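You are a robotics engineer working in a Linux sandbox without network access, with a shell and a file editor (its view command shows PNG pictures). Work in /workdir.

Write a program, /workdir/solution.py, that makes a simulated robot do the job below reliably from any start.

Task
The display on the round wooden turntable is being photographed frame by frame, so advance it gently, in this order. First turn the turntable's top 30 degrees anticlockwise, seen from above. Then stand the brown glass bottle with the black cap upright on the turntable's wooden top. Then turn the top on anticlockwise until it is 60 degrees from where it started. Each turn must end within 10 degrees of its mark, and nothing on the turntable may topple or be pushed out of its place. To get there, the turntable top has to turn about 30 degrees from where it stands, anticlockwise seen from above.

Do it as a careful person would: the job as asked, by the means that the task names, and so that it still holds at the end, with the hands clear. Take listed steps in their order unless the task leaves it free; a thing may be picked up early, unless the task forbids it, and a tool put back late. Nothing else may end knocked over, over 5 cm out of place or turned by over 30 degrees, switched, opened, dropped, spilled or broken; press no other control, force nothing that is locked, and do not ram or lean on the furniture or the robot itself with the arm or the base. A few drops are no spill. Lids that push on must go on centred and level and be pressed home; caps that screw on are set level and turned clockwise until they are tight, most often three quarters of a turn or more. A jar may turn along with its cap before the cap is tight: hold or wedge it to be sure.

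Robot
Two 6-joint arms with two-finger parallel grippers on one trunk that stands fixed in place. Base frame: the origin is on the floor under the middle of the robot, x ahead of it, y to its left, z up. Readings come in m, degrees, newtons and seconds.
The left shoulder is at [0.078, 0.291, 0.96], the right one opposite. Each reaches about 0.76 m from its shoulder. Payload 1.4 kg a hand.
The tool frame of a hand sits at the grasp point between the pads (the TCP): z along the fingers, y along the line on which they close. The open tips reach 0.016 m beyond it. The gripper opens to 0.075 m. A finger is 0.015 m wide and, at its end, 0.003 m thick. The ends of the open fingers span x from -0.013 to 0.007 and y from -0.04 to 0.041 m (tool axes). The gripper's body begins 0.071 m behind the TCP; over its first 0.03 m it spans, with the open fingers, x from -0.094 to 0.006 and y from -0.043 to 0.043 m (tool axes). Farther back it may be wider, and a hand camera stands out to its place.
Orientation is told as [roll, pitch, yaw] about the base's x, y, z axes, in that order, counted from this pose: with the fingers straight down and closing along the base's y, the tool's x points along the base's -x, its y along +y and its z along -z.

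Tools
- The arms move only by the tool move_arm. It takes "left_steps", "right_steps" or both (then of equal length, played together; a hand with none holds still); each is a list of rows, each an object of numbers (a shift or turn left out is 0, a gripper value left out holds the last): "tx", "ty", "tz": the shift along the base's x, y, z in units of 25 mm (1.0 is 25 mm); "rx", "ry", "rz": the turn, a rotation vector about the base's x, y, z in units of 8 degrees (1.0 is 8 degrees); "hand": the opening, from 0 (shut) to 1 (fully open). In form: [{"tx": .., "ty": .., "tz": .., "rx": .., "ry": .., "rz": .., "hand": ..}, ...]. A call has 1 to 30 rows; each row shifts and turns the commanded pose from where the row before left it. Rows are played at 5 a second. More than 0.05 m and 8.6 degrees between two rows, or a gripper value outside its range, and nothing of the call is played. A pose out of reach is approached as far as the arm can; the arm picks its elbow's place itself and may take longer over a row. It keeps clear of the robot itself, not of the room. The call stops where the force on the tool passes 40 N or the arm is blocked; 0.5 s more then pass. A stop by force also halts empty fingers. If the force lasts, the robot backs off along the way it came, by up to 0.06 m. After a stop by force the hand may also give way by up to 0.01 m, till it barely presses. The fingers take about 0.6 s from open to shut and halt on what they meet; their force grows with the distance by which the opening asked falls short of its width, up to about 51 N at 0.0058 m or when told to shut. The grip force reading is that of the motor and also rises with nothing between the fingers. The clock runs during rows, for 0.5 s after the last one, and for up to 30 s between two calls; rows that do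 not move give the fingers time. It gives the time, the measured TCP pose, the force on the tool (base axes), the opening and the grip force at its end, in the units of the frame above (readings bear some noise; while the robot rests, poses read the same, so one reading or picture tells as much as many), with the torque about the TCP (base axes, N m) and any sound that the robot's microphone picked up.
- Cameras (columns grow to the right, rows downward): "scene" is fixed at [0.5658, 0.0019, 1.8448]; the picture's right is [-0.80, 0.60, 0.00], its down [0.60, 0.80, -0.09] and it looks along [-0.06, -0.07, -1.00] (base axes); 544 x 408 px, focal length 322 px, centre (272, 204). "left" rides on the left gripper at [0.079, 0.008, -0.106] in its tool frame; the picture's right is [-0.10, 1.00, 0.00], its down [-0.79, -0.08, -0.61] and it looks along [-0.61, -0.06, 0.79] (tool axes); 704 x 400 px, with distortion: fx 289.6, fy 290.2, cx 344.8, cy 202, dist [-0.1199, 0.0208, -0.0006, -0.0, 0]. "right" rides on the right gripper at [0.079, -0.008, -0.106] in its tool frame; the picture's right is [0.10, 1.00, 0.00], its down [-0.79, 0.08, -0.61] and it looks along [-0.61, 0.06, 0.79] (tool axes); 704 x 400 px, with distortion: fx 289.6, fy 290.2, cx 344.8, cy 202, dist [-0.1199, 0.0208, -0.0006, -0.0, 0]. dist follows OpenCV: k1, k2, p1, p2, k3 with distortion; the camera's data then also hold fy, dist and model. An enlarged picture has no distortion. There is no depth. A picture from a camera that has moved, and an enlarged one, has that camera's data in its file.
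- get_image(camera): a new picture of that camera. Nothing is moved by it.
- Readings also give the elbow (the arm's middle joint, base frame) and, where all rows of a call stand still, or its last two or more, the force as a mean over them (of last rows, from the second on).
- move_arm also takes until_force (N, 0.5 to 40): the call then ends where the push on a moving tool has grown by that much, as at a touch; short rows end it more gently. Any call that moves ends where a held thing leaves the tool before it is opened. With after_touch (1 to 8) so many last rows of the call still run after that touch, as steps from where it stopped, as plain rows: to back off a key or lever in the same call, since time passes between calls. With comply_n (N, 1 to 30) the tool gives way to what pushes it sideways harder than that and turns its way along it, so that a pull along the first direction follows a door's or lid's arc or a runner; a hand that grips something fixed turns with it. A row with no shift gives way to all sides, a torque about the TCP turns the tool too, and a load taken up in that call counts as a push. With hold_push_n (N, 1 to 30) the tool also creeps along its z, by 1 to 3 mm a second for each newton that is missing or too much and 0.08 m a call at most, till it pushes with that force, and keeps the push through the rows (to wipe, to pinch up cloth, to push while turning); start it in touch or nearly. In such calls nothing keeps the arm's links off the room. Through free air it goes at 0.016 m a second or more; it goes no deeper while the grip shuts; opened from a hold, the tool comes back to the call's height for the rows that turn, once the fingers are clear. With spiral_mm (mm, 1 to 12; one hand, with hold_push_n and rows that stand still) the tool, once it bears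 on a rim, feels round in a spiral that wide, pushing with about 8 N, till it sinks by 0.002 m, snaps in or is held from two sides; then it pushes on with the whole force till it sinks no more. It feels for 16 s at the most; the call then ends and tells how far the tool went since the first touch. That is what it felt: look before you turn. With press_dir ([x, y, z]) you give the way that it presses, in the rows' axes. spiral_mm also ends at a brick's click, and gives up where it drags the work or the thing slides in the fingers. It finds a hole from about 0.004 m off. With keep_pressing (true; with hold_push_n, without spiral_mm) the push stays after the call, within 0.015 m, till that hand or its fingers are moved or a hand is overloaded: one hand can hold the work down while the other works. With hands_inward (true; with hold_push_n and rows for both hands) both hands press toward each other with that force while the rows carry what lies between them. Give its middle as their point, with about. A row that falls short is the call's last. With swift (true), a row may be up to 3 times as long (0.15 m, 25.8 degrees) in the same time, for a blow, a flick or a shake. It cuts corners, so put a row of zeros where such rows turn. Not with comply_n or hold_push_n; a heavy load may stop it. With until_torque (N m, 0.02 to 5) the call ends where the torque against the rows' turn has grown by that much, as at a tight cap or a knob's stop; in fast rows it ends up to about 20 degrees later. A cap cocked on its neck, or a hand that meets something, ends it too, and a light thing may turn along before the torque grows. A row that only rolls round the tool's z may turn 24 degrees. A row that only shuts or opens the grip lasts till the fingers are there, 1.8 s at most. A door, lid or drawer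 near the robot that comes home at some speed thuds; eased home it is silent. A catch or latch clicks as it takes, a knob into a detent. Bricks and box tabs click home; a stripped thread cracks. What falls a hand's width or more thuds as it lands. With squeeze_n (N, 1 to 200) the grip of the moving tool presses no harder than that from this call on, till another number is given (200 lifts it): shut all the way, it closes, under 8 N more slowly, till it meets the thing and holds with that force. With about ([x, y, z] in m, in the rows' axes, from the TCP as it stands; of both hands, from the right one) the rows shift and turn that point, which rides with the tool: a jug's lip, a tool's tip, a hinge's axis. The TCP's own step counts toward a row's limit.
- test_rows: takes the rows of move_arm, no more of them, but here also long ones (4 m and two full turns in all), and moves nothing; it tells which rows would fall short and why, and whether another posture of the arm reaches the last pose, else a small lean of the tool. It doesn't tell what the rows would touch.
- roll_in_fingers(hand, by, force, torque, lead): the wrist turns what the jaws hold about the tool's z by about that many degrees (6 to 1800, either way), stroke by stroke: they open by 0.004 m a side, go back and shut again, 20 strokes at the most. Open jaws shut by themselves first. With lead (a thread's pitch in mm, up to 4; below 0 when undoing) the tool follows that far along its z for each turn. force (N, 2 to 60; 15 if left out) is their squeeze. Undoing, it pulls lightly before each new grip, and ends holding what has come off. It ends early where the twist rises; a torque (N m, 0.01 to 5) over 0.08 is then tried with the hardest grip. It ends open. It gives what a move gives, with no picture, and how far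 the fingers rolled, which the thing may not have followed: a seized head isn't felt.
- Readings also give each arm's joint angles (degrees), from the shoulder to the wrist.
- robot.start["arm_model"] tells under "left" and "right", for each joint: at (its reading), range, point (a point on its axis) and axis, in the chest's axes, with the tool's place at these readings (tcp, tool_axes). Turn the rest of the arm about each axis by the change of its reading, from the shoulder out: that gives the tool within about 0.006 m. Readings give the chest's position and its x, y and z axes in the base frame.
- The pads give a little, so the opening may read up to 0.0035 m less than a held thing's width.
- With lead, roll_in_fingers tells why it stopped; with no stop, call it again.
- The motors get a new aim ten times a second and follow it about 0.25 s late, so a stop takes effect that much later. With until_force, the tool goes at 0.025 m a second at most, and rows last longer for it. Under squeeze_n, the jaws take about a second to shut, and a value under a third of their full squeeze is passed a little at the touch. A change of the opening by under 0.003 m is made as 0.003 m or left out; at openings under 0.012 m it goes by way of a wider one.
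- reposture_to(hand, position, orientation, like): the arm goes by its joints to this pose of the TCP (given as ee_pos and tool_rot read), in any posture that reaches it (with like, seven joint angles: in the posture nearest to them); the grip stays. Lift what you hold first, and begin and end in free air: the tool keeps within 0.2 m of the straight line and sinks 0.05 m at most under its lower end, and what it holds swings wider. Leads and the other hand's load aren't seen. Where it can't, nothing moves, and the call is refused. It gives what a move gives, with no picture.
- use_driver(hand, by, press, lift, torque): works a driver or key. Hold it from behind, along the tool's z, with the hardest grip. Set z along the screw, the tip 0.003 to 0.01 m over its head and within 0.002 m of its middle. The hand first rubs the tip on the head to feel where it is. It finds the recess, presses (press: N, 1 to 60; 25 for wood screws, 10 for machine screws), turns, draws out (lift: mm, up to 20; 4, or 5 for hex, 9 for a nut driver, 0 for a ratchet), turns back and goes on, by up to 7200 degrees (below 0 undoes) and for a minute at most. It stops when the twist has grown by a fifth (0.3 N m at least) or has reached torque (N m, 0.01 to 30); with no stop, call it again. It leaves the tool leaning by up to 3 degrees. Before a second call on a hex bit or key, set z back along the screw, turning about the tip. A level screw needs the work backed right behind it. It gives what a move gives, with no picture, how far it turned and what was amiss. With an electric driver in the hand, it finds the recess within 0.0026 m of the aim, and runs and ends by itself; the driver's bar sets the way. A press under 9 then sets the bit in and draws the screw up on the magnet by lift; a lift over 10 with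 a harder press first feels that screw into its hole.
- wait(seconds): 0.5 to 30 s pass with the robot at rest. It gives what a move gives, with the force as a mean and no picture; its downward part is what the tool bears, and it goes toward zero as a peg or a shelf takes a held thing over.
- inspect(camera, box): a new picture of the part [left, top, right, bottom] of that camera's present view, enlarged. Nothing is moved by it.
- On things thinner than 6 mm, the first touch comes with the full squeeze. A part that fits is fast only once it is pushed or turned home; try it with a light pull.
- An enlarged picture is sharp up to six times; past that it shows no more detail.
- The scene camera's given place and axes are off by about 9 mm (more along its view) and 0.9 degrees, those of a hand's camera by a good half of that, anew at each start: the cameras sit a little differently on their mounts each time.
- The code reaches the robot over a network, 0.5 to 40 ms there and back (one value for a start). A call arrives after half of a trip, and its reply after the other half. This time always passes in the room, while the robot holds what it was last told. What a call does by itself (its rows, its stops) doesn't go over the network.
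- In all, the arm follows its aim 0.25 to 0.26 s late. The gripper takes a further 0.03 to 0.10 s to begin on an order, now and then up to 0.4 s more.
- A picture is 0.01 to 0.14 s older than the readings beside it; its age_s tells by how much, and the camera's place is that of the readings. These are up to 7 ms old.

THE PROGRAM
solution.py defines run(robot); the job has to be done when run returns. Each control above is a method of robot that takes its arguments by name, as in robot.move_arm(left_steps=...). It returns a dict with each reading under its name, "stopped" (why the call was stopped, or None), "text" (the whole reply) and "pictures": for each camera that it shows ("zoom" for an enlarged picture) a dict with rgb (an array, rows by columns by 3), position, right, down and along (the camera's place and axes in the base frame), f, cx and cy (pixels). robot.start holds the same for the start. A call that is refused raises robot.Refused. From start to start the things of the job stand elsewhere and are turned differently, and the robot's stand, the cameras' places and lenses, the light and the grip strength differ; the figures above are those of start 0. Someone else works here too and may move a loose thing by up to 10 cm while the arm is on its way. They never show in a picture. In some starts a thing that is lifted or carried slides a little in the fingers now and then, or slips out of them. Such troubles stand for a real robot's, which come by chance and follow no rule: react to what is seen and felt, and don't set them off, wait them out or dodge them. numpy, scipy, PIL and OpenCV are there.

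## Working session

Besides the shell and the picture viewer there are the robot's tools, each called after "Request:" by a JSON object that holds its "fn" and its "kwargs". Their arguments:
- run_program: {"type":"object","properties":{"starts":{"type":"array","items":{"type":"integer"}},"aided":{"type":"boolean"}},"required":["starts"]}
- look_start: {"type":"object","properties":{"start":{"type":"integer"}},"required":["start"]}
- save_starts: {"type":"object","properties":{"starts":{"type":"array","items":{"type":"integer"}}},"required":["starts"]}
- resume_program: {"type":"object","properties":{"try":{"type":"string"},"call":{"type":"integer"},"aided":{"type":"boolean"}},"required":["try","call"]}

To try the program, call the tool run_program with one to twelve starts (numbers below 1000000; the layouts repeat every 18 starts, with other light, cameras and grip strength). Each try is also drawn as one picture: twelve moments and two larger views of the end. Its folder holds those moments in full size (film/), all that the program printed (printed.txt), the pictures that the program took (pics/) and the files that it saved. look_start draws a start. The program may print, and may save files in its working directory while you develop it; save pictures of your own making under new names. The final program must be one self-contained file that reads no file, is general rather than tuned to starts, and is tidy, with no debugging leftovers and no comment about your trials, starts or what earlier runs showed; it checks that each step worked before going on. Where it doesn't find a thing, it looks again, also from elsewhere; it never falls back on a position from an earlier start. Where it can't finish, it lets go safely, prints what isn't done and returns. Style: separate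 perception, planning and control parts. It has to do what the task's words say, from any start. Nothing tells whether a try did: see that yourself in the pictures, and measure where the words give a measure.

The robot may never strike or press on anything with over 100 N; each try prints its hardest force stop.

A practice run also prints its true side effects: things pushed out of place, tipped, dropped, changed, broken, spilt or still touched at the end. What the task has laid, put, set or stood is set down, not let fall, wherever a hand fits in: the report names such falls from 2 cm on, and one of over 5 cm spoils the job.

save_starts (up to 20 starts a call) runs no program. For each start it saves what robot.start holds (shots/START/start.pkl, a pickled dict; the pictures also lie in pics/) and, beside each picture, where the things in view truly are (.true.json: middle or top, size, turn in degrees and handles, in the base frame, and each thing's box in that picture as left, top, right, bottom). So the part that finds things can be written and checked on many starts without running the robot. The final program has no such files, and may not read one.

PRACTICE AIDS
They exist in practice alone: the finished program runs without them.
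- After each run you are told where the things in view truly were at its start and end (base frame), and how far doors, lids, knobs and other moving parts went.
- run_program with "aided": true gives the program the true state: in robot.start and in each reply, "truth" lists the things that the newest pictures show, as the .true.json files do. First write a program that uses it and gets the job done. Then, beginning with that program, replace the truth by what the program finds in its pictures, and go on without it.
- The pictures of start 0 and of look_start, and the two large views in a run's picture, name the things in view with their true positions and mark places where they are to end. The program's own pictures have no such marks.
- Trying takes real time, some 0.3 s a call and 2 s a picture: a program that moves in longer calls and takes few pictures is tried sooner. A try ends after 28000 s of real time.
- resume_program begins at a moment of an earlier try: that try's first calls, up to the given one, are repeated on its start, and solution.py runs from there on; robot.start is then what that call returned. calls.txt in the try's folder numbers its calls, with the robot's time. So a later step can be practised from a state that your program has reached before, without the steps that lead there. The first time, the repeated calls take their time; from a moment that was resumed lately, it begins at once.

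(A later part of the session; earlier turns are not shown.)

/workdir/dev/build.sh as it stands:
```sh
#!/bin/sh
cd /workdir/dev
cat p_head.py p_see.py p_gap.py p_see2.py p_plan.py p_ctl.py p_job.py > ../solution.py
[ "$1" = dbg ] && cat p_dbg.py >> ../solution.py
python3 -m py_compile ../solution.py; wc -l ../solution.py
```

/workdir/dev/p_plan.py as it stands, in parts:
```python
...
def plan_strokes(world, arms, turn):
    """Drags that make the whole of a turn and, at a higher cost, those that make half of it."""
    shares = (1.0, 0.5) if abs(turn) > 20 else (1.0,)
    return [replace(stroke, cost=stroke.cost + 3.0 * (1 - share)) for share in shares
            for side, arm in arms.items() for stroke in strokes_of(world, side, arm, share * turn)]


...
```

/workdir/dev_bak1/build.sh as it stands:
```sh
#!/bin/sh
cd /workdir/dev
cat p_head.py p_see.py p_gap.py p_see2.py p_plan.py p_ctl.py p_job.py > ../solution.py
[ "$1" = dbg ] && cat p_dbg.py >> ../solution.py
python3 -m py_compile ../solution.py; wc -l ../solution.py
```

Request:
{"fn": "run_program", "kwargs": {"starts": [2,14,15,16,17], "aided": true}}

```text
start 2: the program ran to its end; ended at 170 s after 90 calls; force stops 0; side effects: none; picture: runs/020_start2/film.png
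truly, at the start (base frame, m): turntable top middle [0.712, -0.069, 0.767], turned to 155.0 degrees (shut 0.0, open 360.0); lemon fragrance bottle middle [0.457, -0.021, 0.79], turned 130.0 degrees; wooden turntable top [0.712, -0.069, 0.776], turned -25.0 degrees; fragrance bottle cap middle [0.457, -0.021, 0.836], turned 130.0 degrees; dropper cap middle [0.614, -0.06, 0.855], turned -67.0 degrees; probe cover middle [0.459, 0.349, 0.942], turned 170.0 degrees; number four scale tare button middle [0.389, -0.373, 0.761], slid to -0.0 (shut 0.0, open 0.001); candle wick middle [0.473, 0.26, 0.805], turned 112.0 degrees; dye bottle middle [0.614, -0.06, 0.82], turned -67.0 degrees; glass measuring jug middle [0.468, 0.263, 0.811], turned -14.0 degrees; number two thermometer middle [0.478, 0.287, 0.852], turned 170.0 degrees; dropper cap middle [0.675, -0.15, 0.855], turned -39.0 degrees; number four scale middle [0.457, -0.405, 0.75], turned -90.0 degrees; number four scale power button middle [0.389, -0.438, 0.761], slid to -0.0 (shut 0.0, open 0.001); wax leaf middle [0.671, -0.088, 0.815], turned 145.0 degrees; wax succulent middle [0.671, -0.058, 0.819], turned -116.0 degrees
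truly, at the end (base frame, m): turntable top middle [0.712, -0.069, 0.767], turned to 217.1 degrees (shut 0.0, open 360.0); lemon fragrance bottle middle [0.578, -0.143, 0.826], turned 140.0 degrees; probe cover middle [0.459, 0.349, 0.942], turned 170.0 degrees; number two scale tare button middle [0.38, 0.484, 0.761], slid to -0.0 (shut 0.0, open 0.001); number two scale power button middle [0.378, 0.419, 0.761], slid to -0.0 (shut 0.0, open 0.001); number four scale power button middle [0.389, -0.438, 0.761], slid to -0.0 (shut 0.0, open 0.001); checked cloth middle [0.219, -0.565, 0.682], its own corners [[0.302, -0.698, 0.587], [0.294, -0.422, 0.589], [0.199, -0.444, 0.552], [0.214, -0.696, 0.557]], 24% lying open; rose candle middle [0.385, 0.655, 0.786], turned -155.0 degrees; number four scale tare button middle [0.389, -0.373, 0.761], slid to -0.0 (shut 0.0, open 0.001); number four thermometer middle [0.495, -0.614, 0.851], turned -38.0 degrees; number two scale middle [0.447, 0.449, 0.75], turned -92.0 degrees; glass measuring jug middle [0.46, -0.611, 0.811], turned 54.0 degrees; number four scale middle [0.457, -0.405, 0.75], turned -90.0 degrees; tealight middle [0.45, 0.63, 0.751], turned 180.0 degrees; laminated work mat middle [0.475, -0.493, 0.74], turned -91.0 degrees; probe cover middle [0.546, -0.653, 0.941], turned -38.0 degrees
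truly, parts that move: turntable top turns from 0 (shut) to 360 (open) degrees: 155 at the start, 155 to 217.2 on the way, 217.1 at the end; number four scale tare button slides from 0 (shut) to 1 (open) mm: -0 at the start, -0 to -0 on the way, -0 at the end; number four scale power button slides from 0 (shut) to 1 (open) mm: -0 at the start, -0 to -0 on the way, -0 at the end; number two scale tare button slides from 0 (shut) to 1 (open) mm: -0 at the start, -0 to -0 on the way, -0 at the end; number two scale power button slides from 0 (shut) to 1 (open) mm: -0 at the start, -0 to -0 on the way, -0 at the end; spray trigger turns from 0 (shut) to 22 (open) degrees: -0 at the start, -0 to -0 on the way, -0 at the end
  c6 surv 0.0 155.0 [-253,49,-36] [-255,48,23]0 e104 f3
   right 205.0 30.0 1.3 35.0 1.0
  c12 bear True [2,2,2]
  c20 surv 29.5 184.4 [-253,49,-36] [-255,48,23]0 e72 f10
   right 45.0 32.9 9.2 174 5.6
  c49 bear True [2,0,-4]
  c56 surv 29.5 184.6 [-152,11,0] [-152,9,59]0 e82 f11
   right 225.0 15.2 18.2 35.0 3.0
  c64 bear True [1,0,-1]
  c73 surv 46.0 201.0 [-149,-32,0] [-149,-34,59]0 e63 f11
   right 230.0 14.0 7.4 35.0 3.1
  c81 bear True [5,0,-1]
  c90 surv 62.0 217.1 [-134,-71,0] [-134,-74,59]0 e57 f9
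Done: the top stands at 62.0 degrees with the bottle on it.

start 14: the program ran to its end; ended at 130 s after 70 calls; force stops 0; side effects: none; picture: runs/020_start14/film.png
truly, at the start (base frame, m): turntable top middle [0.662, -0.069, 0.767], turned to 155.0 degrees (shut 0.0, open 360.0); lemon fragrance bottle middle [0.333, -0.044, 0.79], turned 60.0 degrees; wooden turntable top [0.662, -0.069, 0.776], turned -25.0 degrees; fragrance bottle cap middle [0.333, -0.044, 0.836], turned 60.0 degrees; probe cover middle [0.409, 0.349, 0.942], turned 170.0 degrees; number two thermometer middle [0.428, 0.287, 0.852], turned 170.0 degrees; glass measuring jug middle [0.418, 0.263, 0.811], turned -14.0 degrees; candle wick middle [0.423, 0.26, 0.805], turned 112.0 degrees; dropper cap middle [0.564, -0.06, 0.855], turned -67.0 degrees; dye bottle middle [0.564, -0.06, 0.82], turned -67.0 degrees; number two cork trivet middle [0.446, 0.271, 0.745], turned -80.0 degrees; number four scale tare button middle [0.339, -0.373, 0.761], slid to -0.0 (shut 0.0, open 0.001); dropper cap middle [0.625, -0.15, 0.855], turned -39.0 degrees; wax leaf middle [0.621, -0.088, 0.815], turned 145.0 degrees; wax succulent middle [0.621, -0.058, 0.819], turned -116.0 degrees; dropper cap middle [0.609, 0.034, 0.855], turned -130.0 degrees
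truly, at the end (base frame, m): turntable top middle [0.662, -0.069, 0.767], turned to 215.8 degrees (shut 0.0, open 360.0); lemon fragrance bottle middle [0.527, -0.135, 0.826], turned 48.0 degrees; number four scale power button middle [0.339, -0.438, 0.761], slid to -0.0 (shut 0.0, open 0.001); number four scale tare button middle [0.339, -0.373, 0.761], slid to -0.0 (shut 0.0, open 0.001); number two scale middle [0.397, 0.449, 0.75], turned -92.0 degrees; number four thermometer middle [0.445, -0.614, 0.851], turned -38.0 degrees; checked cloth middle [0.169, -0.565, 0.682], its own corners [[0.252, -0.698, 0.587], [0.244, -0.422, 0.589], [0.149, -0.444, 0.552], [0.164, -0.696, 0.557]], 24% lying open; glass measuring jug middle [0.41, -0.611, 0.811], turned 54.0 degrees; candle wick middle [0.415, -0.602, 0.798], turned 123.0 degrees; number four scale middle [0.407, -0.405, 0.75], turned -90.0 degrees; laminated work mat middle [0.425, -0.493, 0.74], turned -91.0 degrees; number four cork trivet middle [0.428, -0.585, 0.745], turned 20.0 degrees; laminated work mat middle [0.442, 0.37, 0.74], turned -90.0 degrees; glass measuring jug middle [0.418, 0.263, 0.811], turned -14.0 degrees; number two thermometer middle [0.428, 0.287, 0.852], turned 170.0 degrees; candle wick middle [0.423, 0.26, 0.805], turned 112.0 degrees
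truly, parts that move: turntable top turns from 0 (shut) to 360 (open) degrees: 155 at the start, 155 to 216 on the way, 215.8 at the end; number four scale tare button slides from 0 (shut) to 1 (open) mm: -0 at the start, -0 to -0 on the way, -0 at the end; number two scale tare button slides from 0 (shut) to 1 (open) mm: -0 at the start, -0 to -0 on the way, -0 at the end; number two scale power button slides from 0 (shut) to 1 (open) mm: -0 at the start, -0 to -0 on the way, -0 at the end; number four scale power button slides from 0 (shut) to 1 (open) mm: -0 at the start, -0 to -0 on the way, -0 at the end; spray trigger turns from 0 (shut) to 22 (open) degrees: -0 at the start, -0 to -0 on the way, -0 at the end
  c5 surv 0.0 155.0 [-326,25,-36] [-329,25,23]0 e105 f5
   right 210.0 30.0 23.2 35.0 0.8
  c13 bear True [-3,-2,-10]
  c21 surv 29.5 184.7 [-326,25,-36] [-329,25,23]0 e91 f9
   right 38.0 42.5 -2.2 177 6.0
  c47 bear True [4,3,-1]
  c54 surv 29.5 184.4 [-149,13,0] [-150,14,59]0 e90 f7
   left 120.0 30.5 -16.8 35.0 1.4
  c61 bear True [2,-3,1]
  c70 surv 61.0 215.8 [-136,-66,0] [-135,-66,59]0 e73 f10
Done: the top stands at 61.0 degrees with the bottle on it.

start 15: the program ran to its end; ended at 169 s after 91 calls; force stops 0; side effects: none; picture: runs/020_start15/film.png
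truly, at the start (base frame, m): turntable top middle [0.712, -0.069, 0.767], turned to 155.0 degrees (shut 0.0, open 360.0); lemon fragrance bottle middle [0.403, 0.013, 0.79], turned 10.0 degrees; fragrance bottle cap middle [0.403, 0.013, 0.836], turned 10.0 degrees; probe cover middle [0.459, 0.349, 0.942], turned 170.0 degrees; candle wick middle [0.473, 0.26, 0.805], turned 112.0 degrees; glass measuring jug middle [0.468, 0.263, 0.811], turned -14.0 degrees; number two thermometer middle [0.478, 0.287, 0.852], turned 170.0 degrees; number four scale power button middle [0.389, -0.438, 0.761], slid to -0.0 (shut 0.0, open 0.001); number four scale tare button middle [0.389, -0.373, 0.761], slid to -0.0 (shut 0.0, open 0.001); glass measuring jug middle [0.46, -0.611, 0.811], turned 54.0 degrees; number four scale middle [0.457, -0.405, 0.75], turned -90.0 degrees; number two cork trivet middle [0.496, 0.271, 0.745], turned -80.0 degrees; laminated work mat middle [0.475, -0.493, 0.74], turned -91.0 degrees; number two scale power button middle [0.378, 0.419, 0.761], slid to -0.0 (shut 0.0, open 0.001); checked cloth middle [0.219, -0.565, 0.682], its own corners [[0.302, -0.698, 0.587], [0.294, -0.422, 0.589], [0.199, -0.444, 0.552], [0.214, -0.696, 0.557]], 24% lying open; number four cork trivet middle [0.478, -0.585, 0.745], turned 20.0 degrees
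truly, at the end (base frame, m): turntable top middle [0.712, -0.069, 0.767], turned to 216.0 degrees (shut 0.0, open 360.0); lemon fragrance bottle middle [0.576, -0.145, 0.826], turned 25.0 degrees; probe cover middle [0.459, 0.349, 0.942], turned 170.0 degrees; number two scale tare button middle [0.38, 0.484, 0.761], slid to -0.0 (shut 0.0, open 0.001); number two scale power button middle [0.378, 0.419, 0.761], slid to -0.0 (shut 0.0, open 0.001); number four scale power button middle [0.389, -0.438, 0.761], slid to -0.0 (shut 0.0, open 0.001); checked cloth middle [0.219, -0.565, 0.682], its own corners [[0.302, -0.698, 0.587], [0.294, -0.422, 0.589], [0.199, -0.444, 0.552], [0.214, -0.696, 0.557]], 24% lying open; rose candle middle [0.385, 0.655, 0.786], turned -155.0 degrees; number four scale tare button middle [0.389, -0.373, 0.761], slid to -0.0 (shut 0.0, open 0.001); number two scale middle [0.447, 0.449, 0.75], turned -92.0 degrees; number four thermometer middle [0.495, -0.614, 0.851], turned -38.0 degrees; glass measuring jug middle [0.46, -0.611, 0.811], turned 54.0 degrees; number four scale middle [0.457, -0.405, 0.75], turned -90.0 degrees; tealight middle [0.45, 0.63, 0.751], turned 180.0 degrees; laminated work mat middle [0.475, -0.493, 0.74], turned -91.0 degrees; probe cover middle [0.546, -0.653, 0.941], turned -38.0 degrees
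truly, parts that move: turntable top turns from 0 (shut) to 360 (open) degrees: 155 at the start, 155 to 216.1 on the way, 216 at the end; number four scale power button slides from 0 (shut) to 1 (open) mm: -0 at the start, -0 to -0 on the way, -0 at the end; number four scale tare button slides from 0 (shut) to 1 (open) mm: -0 at the start, -0 to -0 on the way, -0 at the end; number two scale power button slides from 0 (shut) to 1 (open) mm: -0 at the start, -0 to -0 on the way, -0 at the end; number two scale tare button slides from 0 (shut) to 1 (open) mm: -0 at the start, -0 to -0 on the way, -0 at the end; spray trigger turns from 0 (shut) to 22 (open) degrees: -0 at the start, -0 to -0 on the way, -0 at the end
  c5 surv 0.0 155.0 [-304,90,-36] [-309,82,23]0 e105 f4
   right 200.0 30.0 1.7 35.0 1.1
  c13 bear True [7,2,2]
  c22 surv 30.5 185.4 [-304,90,-36] [-309,82,23]0 e71 f8
   right 45.0 24.2 8.2 174 7.3
  c53 bear True [0,2,-2]
  c60 surv 30.5 185.5 [-155,9,0] [-155,3,59]0 e84 f7
   right 220.0 14.8 -1.5 35.0 3.1
  c67 bear True [1,1,0]
  c75 surv 44.5 199.8 [-152,-29,0] [-151,-35,59]0 e68 f10
   right 230.0 15.5 16.3 35.0 3.2
  c82 bear True [2,0,1]
  c91 surv 61.0 216.0 [-138,-69,0] [-136,-76,59]0 e50 f9
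Done: the top stands at 61.0 degrees with the bottle on it.

start 16: the program ran to its end; ended at 173 s after 93 calls; force stops 0; side effects: none; picture: runs/020_start16/film.png
truly, at the start (base frame, m): turntable top middle [0.762, -0.069, 0.767], turned to 155.0 degrees (shut 0.0, open 360.0); lemon fragrance bottle middle [0.42, 0.012, 0.79], turned 2.0 degrees; fragrance bottle cap middle [0.42, 0.012, 0.836], turned 2.0 degrees; number four scale power button middle [0.44, -0.438, 0.761], slid to -0.0 (shut 0.0, open 0.001); probe cover middle [0.509, 0.349, 0.942], turned 170.0 degrees; glass measuring jug middle [0.518, 0.264, 0.811], turned -14.0 degrees; number four scale tare button middle [0.44, -0.373, 0.761], slid to -0.0 (shut 0.0, open 0.001); number two thermometer middle [0.528, 0.287, 0.852], turned 170.0 degrees; checked cloth middle [0.269, -0.565, 0.682], its own corners [[0.352, -0.698, 0.587], [0.344, -0.422, 0.589], [0.249, -0.444, 0.552], [0.264, -0.696, 0.557]], 24% lying open; number four thermometer middle [0.546, -0.613, 0.851], turned -38.0 degrees; number four scale middle [0.508, -0.405, 0.75], turned -90.0 degrees; glass measuring jug middle [0.511, -0.611, 0.811], turned 54.0 degrees; number two cork trivet middle [0.546, 0.271, 0.745], turned -80.0 degrees; laminated work mat middle [0.525, -0.493, 0.74], turned -91.0 degrees; number two scale power button middle [0.428, 0.419, 0.761], slid to -0.0 (shut 0.0, open 0.001); number four cork trivet middle [0.528, -0.585, 0.745], turned 20.0 degrees
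truly, at the end (base frame, m): turntable top middle [0.762, -0.069, 0.767], turned to 215.8 degrees (shut 0.0, open 360.0); lemon fragrance bottle middle [0.624, -0.14, 0.826], turned 9.0 degrees; number two scale tare button middle [0.429, 0.484, 0.761], slid to -0.0 (shut 0.0, open 0.001); checked cloth middle [0.269, -0.565, 0.682], its own corners [[0.352, -0.698, 0.587], [0.344, -0.422, 0.589], [0.249, -0.444, 0.552], [0.264, -0.696, 0.557]], 24% lying open; probe cover middle [0.509, 0.349, 0.942], turned 170.0 degrees; number two scale power button middle [0.428, 0.419, 0.761], slid to -0.0 (shut 0.0, open 0.001); number four scale power button middle [0.44, -0.438, 0.761], slid to -0.0 (shut 0.0, open 0.001); number four scale tare button middle [0.44, -0.373, 0.761], slid to -0.0 (shut 0.0, open 0.001); rose candle middle [0.435, 0.655, 0.786], turned -155.0 degrees; number two scale middle [0.497, 0.45, 0.75], turned -91.0 degrees; number four thermometer middle [0.546, -0.613, 0.851], turned -38.0 degrees; glass measuring jug middle [0.511, -0.611, 0.811], turned 54.0 degrees; number four scale middle [0.508, -0.405, 0.75], turned -90.0 degrees
truly, parts that move: turntable top turns from 0 (shut) to 360 (open) degrees: 155 at the start, 155 to 215.8 on the way, 215.8 at the end; number four scale power button slides from 0 (shut) to 1 (open) mm: -0 at the start, -0 to -0 on the way, -0 at the end; number four scale tare button slides from 0 (shut) to 1 (open) mm: -0 at the start, -0 to -0 on the way, -0 at the end; number two scale power button slides from 0 (shut) to 1 (open) mm: -0 at the start, -0 to -0 on the way, -0 at the end; number two scale tare button slides from 0 (shut) to 1 (open) mm: -0 at the start, -0 to -0 on the way, -0 at the end; spray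 trigger turns from 0 (shut) to 22 (open) degrees: -0 at the start, -0 to -0 on the way, -0 at the end
  c6 surv 0.0 155.0 [-340,81,-36] [-342,81,23]0 e104 f3
   right 200.0 30.0 4.2 35.0 2.0
  c14 bear True [1,2,-3]
  c24 surv 30.0 185.2 [-339,81,-36] [-342,81,23]0 e54 f11
   right 45.0 26.8 9.2 177 7.0
  c55 bear True [2,2,-3]
  c62 surv 29.5 184.8 [-153,10,0] [-155,11,59]0 e64 f12
   right 215.0 15.2 2.2 35.0 4.7
  c69 bear True [0,-2,-3]
  c77 surv 47.0 201.9 [-149,-36,0] [-151,-35,59]0 e54 f10
   right 225.0 13.0 10.1 35.0 7.4
  c85 bear True [1,-3,-4]
  c93 surv 60.5 215.8 [-136,-71,0] [-138,-71,59]0 e44 f13
Done: the top stands at 60.5 degrees with the bottle on it.

start 17: the program ran to its end; ended at 128 s after 75 calls; force stops 0; side effects: none; picture: runs/020_start17/film.png
truly, at the start (base frame, m): turntable top middle [0.662, -0.119, 0.767], turned to 155.0 degrees (shut 0.0, open 360.0); lemon fragrance bottle middle [0.35, -0.113, 0.79], turned -64.0 degrees; fragrance bottle cap middle [0.35, -0.113, 0.836], turned -64.0 degrees; probe cover middle [0.409, 0.299, 0.942], turned 170.0 degrees; number two thermometer middle [0.428, 0.237, 0.852], turned 170.0 degrees; candle wick middle [0.423, 0.21, 0.805], turned 112.0 degrees; glass measuring jug middle [0.418, 0.213, 0.811], turned -14.0 degrees; dropper cap middle [0.564, -0.11, 0.855], turned -67.0 degrees; dye bottle middle [0.564, -0.11, 0.82], turned -67.0 degrees; number two cork trivet middle [0.446, 0.221, 0.745], turned -80.0 degrees; dropper cap middle [0.625, -0.2, 0.855], turned -39.0 degrees; wax leaf middle [0.621, -0.138, 0.815], turned 145.0 degrees; wax succulent middle [0.621, -0.108, 0.819], turned -116.0 degrees; dye bottle middle [0.625, -0.2, 0.82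], turned -39.0 degrees; number four scale tare button middle [0.339, -0.423, 0.761], slid to -0.0 (shut 0.0, open 0.001); wax succulent middle [0.633, -0.125, 0.817], turned -50.0 degrees
truly, at the end (base frame, m): turntable top middle [0.662, -0.119, 0.767], turned to 215.9 degrees (shut 0.0, open 360.0); lemon fragrance bottle middle [0.53, -0.198, 0.826], turned -58.0 degrees; probe cover middle [0.409, 0.299, 0.942], turned 170.0 degrees; number two scale tare button middle [0.33, 0.434, 0.761], slid to -0.0 (shut 0.0, open 0.001); number four scale power button middle [0.339, -0.488, 0.761], slid to -0.0 (shut 0.0, open 0.001); number four scale tare button middle [0.339, -0.423, 0.761], slid to -0.0 (shut 0.0, open 0.001); number two scale power button middle [0.328, 0.369, 0.761], slid to -0.0 (shut 0.0, open 0.001); number two scale middle [0.397, 0.399, 0.75], turned -92.0 degrees; checked cloth middle [0.169, -0.615, 0.682], its own corners [[0.252, -0.748, 0.587], [0.244, -0.472, 0.589], [0.149, -0.494, 0.552], [0.164, -0.746, 0.557]], 24% lying open; number four thermometer middle [0.445, -0.664, 0.851], turned -38.0 degrees; number four scale middle [0.407, -0.455, 0.75], turned -90.0 degrees; tealight middle [0.4, 0.58, 0.751], turned 180.0 degrees; glass measuring jug middle [0.41, -0.661, 0.811], turned 54.0 degrees; laminated work mat middle [0.425, -0.543, 0.74], turned -91.0 degrees; probe cover middle [0.496, -0.703, 0.941], turned -38.0 degrees; number four cork trivet middle [0.428, -0.635, 0.745], turned 20.0 degrees
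truly, parts that move: turntable top turns from 0 (shut) to 360 (open) degrees: 155 at the start, 155 to 215.9 on the way, 215.9 at the end; number four scale tare button slides from 0 (shut) to 1 (open) mm: -0 at the start, -0 to -0 on the way, -0 at the end; number two scale tare button slides from 0 (shut) to 1 (open) mm: -0 at the start, -0 to -0 on the way, -0 at the end; number four scale power button slides from 0 (shut) to 1 (open) mm: -0 at the start, -0 to -0 on the way, -0 at the end; number two scale power button slides from 0 (shut) to 1 (open) mm: -0 at the start, -0 to -0 on the way, -0 at the end; spray trigger turns from 0 (shut) to 22 (open) degrees: -0 at the start, -0 to -0 on the way, -0 at the end
  c6 surv 0.0 155.0 [-309,8,-36] [-312,6,23]0 e104 f4
   right 205.0 30.0 17.4 35.0 0.8
  c14 bear True [8,0,2]
  c23 surv 30.0 185.0 [-309,8,-36] [-312,6,23]0 e91 f9
   right 38.0 32.1 6.8 177 4.8
  c48 bear True [1,1,-6]
  c55 surv 30.0 185.1 [-152,1,0] [-154,-1,59]0 e101 f7
   right 225.0 30.0 12.6 35.0 1.3
  c66 bear True [5,0,2]
  c75 surv 61.0 215.9 [-131,-78,0] [-132,-79,59]0 e70 f9
Done: the top stands at 61.0 degrees with the bottle on it.
```

```bash
cd /workdir; sed -i 's/stroke.cost + 3.0 \* (1 - share)/stroke.cost + 5.0 * (1 - share)/' dev/p_plan.py; dev/build.sh dbg
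```

```text
1207 ../solution.py
```

Request:
{"fn": "run_program", "kwargs": {"starts": [108,109,110,111,112,113]}}

```text
start 108: the program ran to its end; ended at 133 s after 72 calls; force stops 0; side effects: none; picture: runs/021_start108/film.png
truly, at the start (base frame, m): turntable top middle [0.712, -0.069, 0.767], turned to 155.0 degrees (shut 0.0, open 360.0); lemon fragrance bottle middle [0.469, 0.062, 0.79], turned 158.0 degrees; fragrance bottle cap middle [0.469, 0.062, 0.836], turned 158.0 degrees; probe cover middle [0.459, 0.349, 0.942], turned 170.0 degrees; candle wick middle [0.473, 0.26, 0.805], turned 112.0 degrees; glass measuring jug middle [0.468, 0.263, 0.811], turned -14.0 degrees; number two thermometer middle [0.478, 0.287, 0.852], turned 170.0 degrees; dropper cap middle [0.614, -0.06, 0.855], turned -67.0 degrees; number two cork trivet middle [0.496, 0.271, 0.745], turned -80.0 degrees; number four scale tare button middle [0.389, -0.373, 0.761], slid to -0.0 (shut 0.0, open 0.001); dye bottle middle [0.614, -0.06, 0.82], turned -67.0 degrees; number two scale power button middle [0.378, 0.419, 0.761], slid to -0.0 (shut 0.0, open 0.001); dropper cap middle [0.675, -0.15, 0.855], turned -39.0 degrees; dropper cap middle [0.659, 0.034, 0.855], turned -130.0 degrees; number four scale power button middle [0.389, -0.438, 0.761], slid to -0.0 (shut 0.0, open 0.001); number four scale middle [0.457, -0.405, 0.75], turned -90.0 degrees
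truly, at the end (base frame, m): turntable top middle [0.712, -0.069, 0.767], turned to 214.7 degrees (shut 0.0, open 360.0); lemon fragrance bottle middle [0.575, -0.133, 0.826], turned 170.0 degrees; number four scale power button middle [0.389, -0.438, 0.761], slid to -0.0 (shut 0.0, open 0.001); probe cover middle [0.459, 0.349, 0.942], turned 170.0 degrees; checked cloth middle [0.219, -0.565, 0.682], its own corners [[0.302, -0.698, 0.587], [0.294, -0.422, 0.589], [0.199, -0.444, 0.552], [0.214, -0.696, 0.557]], 24% lying open; number four scale tare button middle [0.389, -0.373, 0.761], slid to -0.0 (shut 0.0, open 0.001); number four thermometer middle [0.495, -0.614, 0.851], turned -38.0 degrees; glass measuring jug middle [0.46, -0.611, 0.811], turned 54.0 degrees; number four scale middle [0.457, -0.405, 0.75], turned -90.0 degrees; number two scale middle [0.447, 0.449, 0.75], turned -92.0 degrees; laminated work mat middle [0.475, -0.493, 0.74], turned -91.0 degrees; number four cork trivet middle [0.478, -0.585, 0.745], turned 20.0 degrees
truly, parts that move: turntable top turns from 0 (shut) to 360 (open) degrees: 155 at the start, 155 to 214.7 on the way, 214.7 at the end; number four scale tare button slides from 0 (shut) to 1 (open) mm: -0 at the start, -0 to -0 on the way, -0 at the end; number two scale power button slides from 0 (shut) to 1 (open) mm: -0 at the start, -0 to -0 on the way, -0 at the end; number four scale power button slides from 0 (shut) to 1 (open) mm: -0 at the start, -0 to -0 on the way, -0 at the end; number two scale tare button slides from 0 (shut) to 1 (open) mm: -0 at the start, -0 to -0 on the way, -0 at the end; spray trigger turns from 0 (shut) to 22 (open) degrees: -0 at the start, -0 to -0 on the way, -0 at the end
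  c5 surv 0.0 None [-242,128,-36] None e105 f2
   right 205.0 30.0 4.1 35.0 0.9
  c12 bear True [-4,0,-7]
  c21 surv 32.5 None [-242,128,-36] None e76 f9
   right 38.0 27.4 10.8 180 6.1
  c49 bear True [1,4,-1]
  c56 surv 33.0 None [-150,2,0] None e74 f8
   left 125.0 27.0 -15.8 35.0 1.7
  c64 bear True [1,-1,-3]
  c72 surv 60.0 None [-136,-66,0] None e59 f13
Done: the top stands at 60.0 degrees with the bottle on it.

start 109: the program ran to its end; ended at 120 s after 75 calls; force stops 0; side effects: none; picture: runs/021_start109/film.png
truly, at the start (base frame, m): turntable top middle [0.455, -0.481, 0.767], turned to 155.0 degrees (shut 0.0, open 360.0); lemon fragrance bottle middle [0.231, -0.344, 0.79], turned -110.0 degrees; spray trigger middle [0.253, -0.669, 0.936], turned to -0.0 degrees (shut 0.0, open 22.0); spray head middle [0.221, -0.686, 0.864], turned 118.0 degrees; plastic beaker middle [0.129, -0.615, 0.772], turned -40.0 degrees; fragrance bottle cap middle [0.231, -0.344, 0.836], turned -110.0 degrees; dropper cap middle [0.371, -0.513, 0.855], turned -84.0 degrees; spray bottle middle [0.216, -0.689, 0.809], turned 118.0 degrees; number four scale middle [0.037, -0.539, 0.75], turned -135.0 degrees; dye bottle middle [0.371, -0.513, 0.82], turned -84.0 degrees; candle glass middle [0.083, -0.677, 0.786], turned -105.0 degrees; number four scale tare button middle [0.012, -0.468, 0.761], slid to -0.0 (shut 0.0, open 0.001); dropper cap middle [0.392, -0.405, 0.855], turned -112.0 degrees; wax leaf middle [0.413, -0.466, 0.815], turned 100.0 degrees; dropper cap middle [0.431, -0.588, 0.855], turned -22.0 degrees; wax succulent middle [0.421, -0.485, 0.817], turned -28.0 degrees
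truly, at the end (base frame, m): turntable top middle [0.455, -0.481, 0.767], turned to 212.4 degrees (shut 0.0, open 360.0); lemon fragrance bottle middle [0.338, -0.575, 0.826], turned 157.0 degrees; spray trigger middle [0.253, -0.669, 0.936], turned to -0.0 degrees (shut 0.0, open 22.0); spray head middle [0.221, -0.686, 0.864], turned 118.0 degrees; fragrance bottle cap middle [0.338, -0.575, 0.872], turned 157.0 degrees; dropper cap middle [0.357, -0.493, 0.855], turned -55.0 degrees; dropper cap middle [0.381, -0.392, 0.855], turned -118.0 degrees; dye bottle middle [0.357, -0.493, 0.82], turned -55.0 degrees; plastic beaker middle [0.129, -0.615, 0.772], turned -40.0 degrees; dye bottle middle [0.381, -0.392, 0.82], turned -118.0 degrees; wax succulent middle [0.412, -0.479, 0.819], turned -104.0 degrees; wax succulent middle [0.412, -0.453, 0.819], turned -171.0 degrees; spray bottle middle [0.216, -0.689, 0.809], turned 118.0 degrees; number four scale tare button middle [0.012, -0.468, 0.761], slid to -0.0 (shut 0.0, open 0.001); number four scale middle [0.037, -0.539, 0.75], turned -135.0 degrees; wax leaf middle [0.419, -0.508, 0.815], turned 158.0 degrees
truly, parts that move: turntable top turns from 0 (shut) to 360 (open) degrees: 155 at the start, 149.7 to 214.7 on the way, 212.4 at the end; spray trigger turns from 0 (shut) to 22 (open) degrees: -0 at the start, -0 to -0 on the way, -0 at the end; number four scale tare button slides from 0 (shut) to 1 (open) mm: -0 at the start, -0 to -0 on the way, -0 at the end
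  c6 surv 0.0 None [-222,137,-36] None e105 f3
   right 100.0 30.0 -47.7 35.0 1.8
  c14 bear True [6,1,4]
  c22 surv 28.0 None [-222,137,-36] None e105 f12
   right 0.0 9.4 -118.9 -171 13.0
  c52 bear True [-2,0,0]
  c59 surv 25.0 None [-147,-18,0] None e102 f8
   right 130.0 35.0 -64.0 35.0 1.8
  c66 bear True [1,0,0]
  c75 surv 57.0 None [-114,-92,0] None e104 f8
Done: the top stands at 57.0 degrees with the bottle on it.

start 110: the program ran to its end; ended at 133 s after 73 calls; force stops 0; side effects: none; picture: runs/021_start110/film.png
truly, at the start (base frame, m): turntable top middle [0.712, -0.069, 0.767], turned to 155.0 degrees (shut 0.0, open 360.0); lemon fragrance bottle middle [0.457, -0.021, 0.79], turned 130.0 degrees; fragrance bottle cap middle [0.457, -0.021, 0.836], turned 130.0 degrees; probe cover middle [0.459, 0.349, 0.942], turned 170.0 degrees; candle wick middle [0.473, 0.26, 0.805], turned 112.0 degrees; glass measuring jug middle [0.468, 0.264, 0.811], turned -14.0 degrees; number two thermometer middle [0.478, 0.287, 0.852], turned 170.0 degrees; number two cork trivet middle [0.496, 0.271, 0.745], turned -80.0 degrees; number four scale tare button middle [0.39, -0.373, 0.761], slid to -0.0 (shut 0.0, open 0.001); dropper cap middle [0.614, -0.059, 0.855], turned -67.0 degrees; number two scale power button middle [0.378, 0.419, 0.761], slid to -0.0 (shut 0.0, open 0.001); dye bottle middle [0.614, -0.059, 0.82], turned -67.0 degrees; laminated work mat middle [0.492, 0.37, 0.74], turned -90.0 degrees; number four scale power button middle [0.39, -0.438, 0.761], slid to -0.0 (shut 0.0, open 0.001); number four scale middle [0.458, -0.405, 0.75], turned -90.0 degrees; dropper cap middle [0.675, -0.15, 0.855], turned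 -39.0 degrees
truly, at the end (base frame, m): turntable top middle [0.712, -0.069, 0.767], turned to 218.9 degrees (shut 0.0, open 360.0); lemon fragrance bottle middle [0.578, -0.144, 0.826], turned 136.0 degrees; probe cover middle [0.459, 0.349, 0.942], turned 170.0 degrees; number two scale tare button middle [0.379, 0.484, 0.761], slid to -0.0 (shut 0.0, open 0.001); number two scale power button middle [0.378, 0.419, 0.761], slid to -0.0 (shut 0.0, open 0.001); number four scale power button middle [0.39, -0.438, 0.761], slid to -0.0 (shut 0.0, open 0.001); checked cloth middle [0.219, -0.565, 0.682], its own corners [[0.302, -0.698, 0.587], [0.294, -0.422, 0.589], [0.199, -0.444, 0.552], [0.214, -0.696, 0.557]], 24% lying open; rose candle middle [0.385, 0.655, 0.786], turned -155.0 degrees; number four scale tare button middle [0.39, -0.373, 0.761], slid to -0.0 (shut 0.0, open 0.001); number four thermometer middle [0.496, -0.613, 0.851], turned -38.0 degrees; number two scale middle [0.447, 0.45, 0.75], turned -91.0 degrees; glass measuring jug middle [0.461, -0.611, 0.811], turned 54.0 degrees; candle wick middle [0.466, -0.602, 0.798], turned 123.0 degrees; number four scale middle [0.458, -0.405, 0.75], turned -90.0 degrees; tealight middle [0.45, 0.63, 0.751], turned -180.0 degrees; probe cover middle [0.547, -0.653, 0.941], turned -38.0 degrees
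truly, parts that move: turntable top turns from 0 (shut) to 360 (open) degrees: 155 at the start, 155 to 218.9 on the way, 218.9 at the end; number four scale tare button slides from 0 (shut) to 1 (open) mm: -0 at the start, -0 to -0 on the way, -0 at the end; number two scale power button slides from 0 (shut) to 1 (open) mm: -0 at the start, -0 to -0 on the way, -0 at the end; number four scale power button slides from 0 (shut) to 1 (open) mm: -0 at the start, -0 to -0 on the way, -0 at the end; number two scale tare button slides from 0 (shut) to 1 (open) mm: -0 at the start, -0 to -0 on the way, -0 at the end; spray trigger turns from 0 (shut) to 22 (open) degrees: -0 at the start, -0 to -0 on the way, -0 at the end
  c5 surv 0.0 None [-252,51,-36] None e105 f3
   right 205.0 30.0 3.6 35.0 1.0
  c12 bear True [5,2,3]
  c20 surv 32.0 None [-252,52,-36] None e70 f9
   right 45.0 20.3 -5.1 180 5.5
  c50 bear True [2,2,-2]
  c57 surv 32.5 None [-152,7,0] None e76 f12
   right 220.0 27.5 10.2 35.0 2.9
  c64 bear True [4,1,1]
  c73 surv 64.0 None [-134,-73,0] None e51 f10
Done: the top stands at 64.0 degrees with the bottle on it.

start 111: the program ran to its end; ended at 137 s after 77 calls; force stops 0; side effects: none; picture: runs/021_start111/film.png
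truly, at the start (base frame, m): turntable top middle [0.712, -0.019, 0.767], turned to 155.0 degrees (shut 0.0, open 360.0); lemon fragrance bottle middle [0.481, 0.036, 0.79], turned 35.0 degrees; wooden turntable top [0.712, -0.019, 0.776], turned -25.0 degrees; fragrance bottle cap middle [0.481, 0.036, 0.836], turned 35.0 degrees; probe cover middle [0.459, 0.399, 0.942], turned 170.0 degrees; glass measuring jug middle [0.468, 0.314, 0.811], turned -14.0 degrees; number two thermometer middle [0.478, 0.337, 0.852], turned 170.0 degrees; number four scale tare button middle [0.39, -0.323, 0.761], slid to -0.0 (shut 0.0, open 0.001); dropper cap middle [0.614, -0.009, 0.855], turned -67.0 degrees; dye bottle middle [0.614, -0.009, 0.82], turned -67.0 degrees; number two cork trivet middle [0.496, 0.321, 0.745], turned -80.0 degrees; number four scale middle [0.458, -0.355, 0.75], turned -90.0 degrees; number four scale power button middle [0.39, -0.388, 0.761], slid to -0.0 (shut 0.0, open 0.001); dropper cap middle [0.675, -0.1, 0.855], turned -39.0 degrees; number two scale power button middle [0.378, 0.469, 0.761], slid to -0.0 (shut 0.0, open 0.001); wax succulent middle [0.671, -0.007, 0.819], turned -116.0 degrees
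truly, at the end (base frame, m): turntable top middle [0.712, -0.019, 0.767], turned to 215.2 degrees (shut 0.0, open 360.0); lemon fragrance bottle middle [0.576, -0.096, 0.826], turned 39.0 degrees; wooden turntable top [0.712, -0.019, 0.776], turned 35.0 degrees; probe cover middle [0.459, 0.399, 0.942], turned 170.0 degrees; number two scale power button middle [0.378, 0.469, 0.761], slid to -0.0 (shut 0.0, open 0.001); number two scale tare button middle [0.379, 0.534, 0.761], slid to -0.0 (shut 0.0, open 0.001); checked cloth middle [0.219, -0.515, 0.682], its own corners [[0.302, -0.648, 0.587], [0.294, -0.372, 0.589], [0.199, -0.394, 0.552], [0.214, -0.646, 0.557]], 24% lying open; number four scale power button middle [0.39, -0.388, 0.761], slid to -0.0 (shut 0.0, open 0.001); number two scale middle [0.447, 0.5, 0.75], turned -91.0 degrees; number four thermometer middle [0.496, -0.563, 0.851], turned -38.0 degrees; glass measuring jug middle [0.461, -0.561, 0.811], turned 54.0 degrees; rose candle middle [0.385, 0.705, 0.786], turned -155.0 degrees; candle wick middle [0.466, -0.552, 0.798], turned 123.0 degrees; number four scale tare button middle [0.39, -0.323, 0.761], slid to -0.0 (shut 0.0, open 0.001); probe cover middle [0.547, -0.603, 0.941], turned -38.0 degrees; glass measuring jug middle [0.468, 0.314, 0.811], turned -14.0 degrees
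truly, parts that move: turntable top turns from 0 (shut) to 360 (open) degrees: 155 at the start, 155 to 215.3 on the way, 215.2 at the end; number four scale tare button slides from 0 (shut) to 1 (open) mm: -0 at the start, -0 to -0 on the way, -0 at the end; number four scale power button slides from 0 (shut) to 1 (open) mm: -0 at the start, -0 to -0 on the way, -0 at the end; number two scale power button slides from 0 (shut) to 1 (open) mm: -0 at the start, -0 to -0 on the way, -0 at the end; number two scale tare button slides from 0 (shut) to 1 (open) mm: -0 at the start, -0 to -0 on the way, -0 at the end; spray trigger turns from 0 (shut) to 22 (open) degrees: -0 at the start, -0 to -0 on the way, -0 at the end
  c7 surv 0.0 None [-230,53,-36] None e104 f5
   right 205.0 30.0 7.0 35.0 1.2
  c14 bear True [4,1,1]
  c22 surv 28.5 None [-230,53,-36] None e75 f6
   right 45.0 22.0 -2.1 180 5.5
  c53 bear True [2,2,0]
  c60 surv 28.5 None [-155,5,0] None e65 f11
   left 125.0 31.5 -12.9 35.0 3.1
  c68 bear True [3,-1,0]
  c77 surv 60.0 None [-134,-77,0] None e62 f12
Done: the top stands at 60.0 degrees with the bottle on it.

start 112: the program ran to its end; ended at 136 s after 73 calls; force stops 0; side effects: none; picture: runs/021_start112/film.png
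truly, at the start (base frame, m): turntable top middle [0.762, -0.069, 0.767], turned to 155.0 degrees (shut 0.0, open 360.0); lemon fragrance bottle middle [0.458, 0.057, 0.79], turned -28.0 degrees; wooden turntable top [0.762, -0.069, 0.776], turned -25.0 degrees; fragrance bottle cap middle [0.458, 0.057, 0.836], turned -28.0 degrees; probe cover middle [0.509, 0.349, 0.942], turned 170.0 degrees; number four scale tare button middle [0.439, -0.373, 0.761], slid to -0.0 (shut 0.0, open 0.001); candle wick middle [0.523, 0.26, 0.805], turned 112.0 degrees; dropper cap middle [0.664, -0.06, 0.855], turned -67.0 degrees; glass measuring jug middle [0.518, 0.263, 0.811], turned -14.0 degrees; number two thermometer middle [0.528, 0.287, 0.852], turned 170.0 degrees; dye bottle middle [0.664, -0.06, 0.82], turned -67.0 degrees; number four scale power button middle [0.439, -0.438, 0.761], slid to -0.0 (shut 0.0, open 0.001); number four scale middle [0.507, -0.405, 0.75], turned -90.0 degrees; number two cork trivet middle [0.546, 0.271, 0.745], turned -80.0 degrees; dropper cap middle [0.725, -0.15, 0.855], turned -39.0 degrees; number two scale power button middle [0.428, 0.419, 0.761], slid to -0.0 (shut 0.0, open 0.001)
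truly, at the end (base frame, m): turntable top middle [0.762, -0.069, 0.767], turned to 200.6 degrees (shut 0.0, open 360.0); lemon fragrance bottle middle [0.61, -0.101, 0.826], turned -32.0 degrees; wooden turntable top [0.762, -0.069, 0.776], turned 21.0 degrees; number two scale tare button middle [0.43, 0.484, 0.761], slid to -0.0 (shut 0.0, open 0.001); checked cloth middle [0.269, -0.565, 0.682], its own corners [[0.352, -0.698, 0.587], [0.344, -0.422, 0.589], [0.249, -0.444, 0.552], [0.264, -0.696, 0.557]], 24% lying open; probe cover middle [0.509, 0.349, 0.942], turned 170.0 degrees; number two scale power button middle [0.428, 0.419, 0.761], slid to -0.0 (shut 0.0, open 0.001); number four scale power button middle [0.439, -0.438, 0.761], slid to -0.0 (shut 0.0, open 0.001); rose candle middle [0.435, 0.655, 0.786], turned -155.0 degrees; number four scale tare button middle [0.439, -0.373, 0.761], slid to -0.0 (shut 0.0, open 0.001); number two scale middle [0.497, 0.449, 0.75], turned -92.0 degrees; number four thermometer middle [0.545, -0.614, 0.851], turned -38.0 degrees; glass measuring jug middle [0.51, -0.611, 0.811], turned 54.0 degrees; number four scale middle [0.507, -0.405, 0.75], turned -90.0 degrees
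truly, parts that move: turntable top turns from 0 (shut) to 360 (open) degrees: 155 at the start, 155 to 200.6 on the way, 200.6 at the end; number four scale tare button slides from 0 (shut) to 1 (open) mm: -0 at the start, -0 to -0 on the way, -0 at the end; number four scale power button slides from 0 (shut) to 1 (open) mm: -0 at the start, -0 to -0 on the way, -0 at the end; number two scale power button slides from 0 (shut) to 1 (open) mm: -0 at the start, -0 to -0 on the way, -0 at the end; number two scale tare button slides from 0 (shut) to 1 (open) mm: -0 at the start, -0 to -0 on the way, -0 at the end
  c6 surv 0.0 None [-304,117,-36] None e104 f4
   right 190.0 30.0 6.4 35.0 4.8
  c13 bear True [2,2,-1]
  c21 surv 32.0 None [-304,117,-36] None e60 f13
   right 45.0 25.3 7.6 180 7.8
  c50 bear True [0,1,-3]
  c57 surv 31.5 None [-155,1,0] None e65 f11
   right 210.0 14.2 3.1 35.0 9.7
  c65 bear True [2,2,-2]
  c73 surv 45.5 None [-152,-35,0] None e56 f8
Not done: turning the top to 60 degrees (there is no free way within reach).

start 113: the program ran to its end; ended at 139 s after 77 calls; force stops 0; side effects: none; picture: runs/021_start113/film.png
truly, at the start (base frame, m): turntable top middle [0.762, -0.019, 0.767], turned to 155.0 degrees (shut 0.0, open 360.0); lemon fragrance bottle middle [0.467, -0.072, 0.79], turned 74.0 degrees; wooden turntable top [0.762, -0.019, 0.776], turned -25.0 degrees; fragrance bottle cap middle [0.467, -0.072, 0.836], turned 74.0 degrees; number four scale tare button middle [0.44, -0.323, 0.761], slid to -0.0 (shut 0.0, open 0.001); probe cover middle [0.509, 0.399, 0.942], turned 170.0 degrees; candle wick middle [0.523, 0.31, 0.805], turned 112.0 degrees; glass measuring jug middle [0.518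, 0.314, 0.811], turned -14.0 degrees; number two thermometer middle [0.528, 0.337, 0.852], turned 170.0 degrees; dropper cap middle [0.664, -0.009, 0.855], turned -67.0 degrees; number four scale power button middle [0.44, -0.388, 0.761], slid to -0.0 (shut 0.0, open 0.001); dye bottle middle [0.664, -0.009, 0.82], turned -67.0 degrees; number four scale middle [0.508, -0.355, 0.75], turned -90.0 degrees; number two cork trivet middle [0.546, 0.321, 0.745], turned -80.0 degrees; dropper cap middle [0.725, -0.1, 0.855], turned -39.0 degrees; wax leaf middle [0.721, -0.038, 0.815], turned 145.0 degrees
truly, at the end (base frame, m): turntable top middle [0.762, -0.019, 0.767], turned to 216.2 degrees (shut 0.0, open 360.0); lemon fragrance bottle middle [0.63, -0.094, 0.826], turned 83.0 degrees; wooden turntable top [0.762, -0.019, 0.776], turned 36.0 degrees; checked cloth middle [0.269, -0.515, 0.682], its own corners [[0.352, -0.648, 0.587], [0.344, -0.372, 0.589], [0.249, -0.394, 0.552], [0.264, -0.646, 0.557]], 24% lying open; number two scale power button middle [0.428, 0.469, 0.761], slid to -0.0 (shut 0.0, open 0.001); number four scale power button middle [0.44, -0.388, 0.761], slid to -0.0 (shut 0.0, open 0.001); number four scale tare button middle [0.44, -0.323, 0.761], slid to -0.0 (shut 0.0, open 0.001); number four thermometer middle [0.546, -0.563, 0.851], turned -38.0 degrees; glass measuring jug middle [0.511, -0.561, 0.811], turned 54.0 degrees; candle wick middle [0.516, -0.552, 0.798], turned 123.0 degrees; number two scale middle [0.497, 0.5, 0.75], turned -91.0 degrees
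truly, parts that move: turntable top turns from 0 (shut) to 360 (open) degrees: 155 at the start, 154.8 to 216.5 on the way, 216.2 at the end; number four scale tare button slides from 0 (shut) to 1 (open) mm: -0 at the start, -0 to -0 on the way, -0 at the end; number four scale power button slides from 0 (shut) to 1 (open) mm: -0 at the start, -0 to -0 on the way, -0 at the end; number two scale power button slides from 0 (shut) to 1 (open) mm: -0 at the start, -0 to -0 on the way, -0 at the end; number two scale tare button slides from 0 (shut) to 1 (open) mm: -0 at the start, -0 to -0 on the way, -0 at the end; spray trigger turns from 0 (shut) to 22 (open) degrees: -0 at the start, -0 to -0 on the way, -0 at the end
  c5 surv 0.0 None [-293,-48,-36] None e105 f2
   right 200.0 30.0 27.7 35.0 2.9
  c13 bear True [2,-1,-2]
  c21 surv 31.5 None [-293,-48,-36] None e44 f11
   right 45.0 29.5 11.8 180 6.8
  c54 bear True [6,1,-5]
  c61 surv 32.5 None [-149,-1,0] None e37 f15
   left 145.0 27.5 -26.3 35.0 6.3
  c69 bear True [2,0,-3]
  c77 surv 61.0 None [-131,-73,0] None e46 f15
Done: the top stands at 61.0 degrees with the bottle on it.
```

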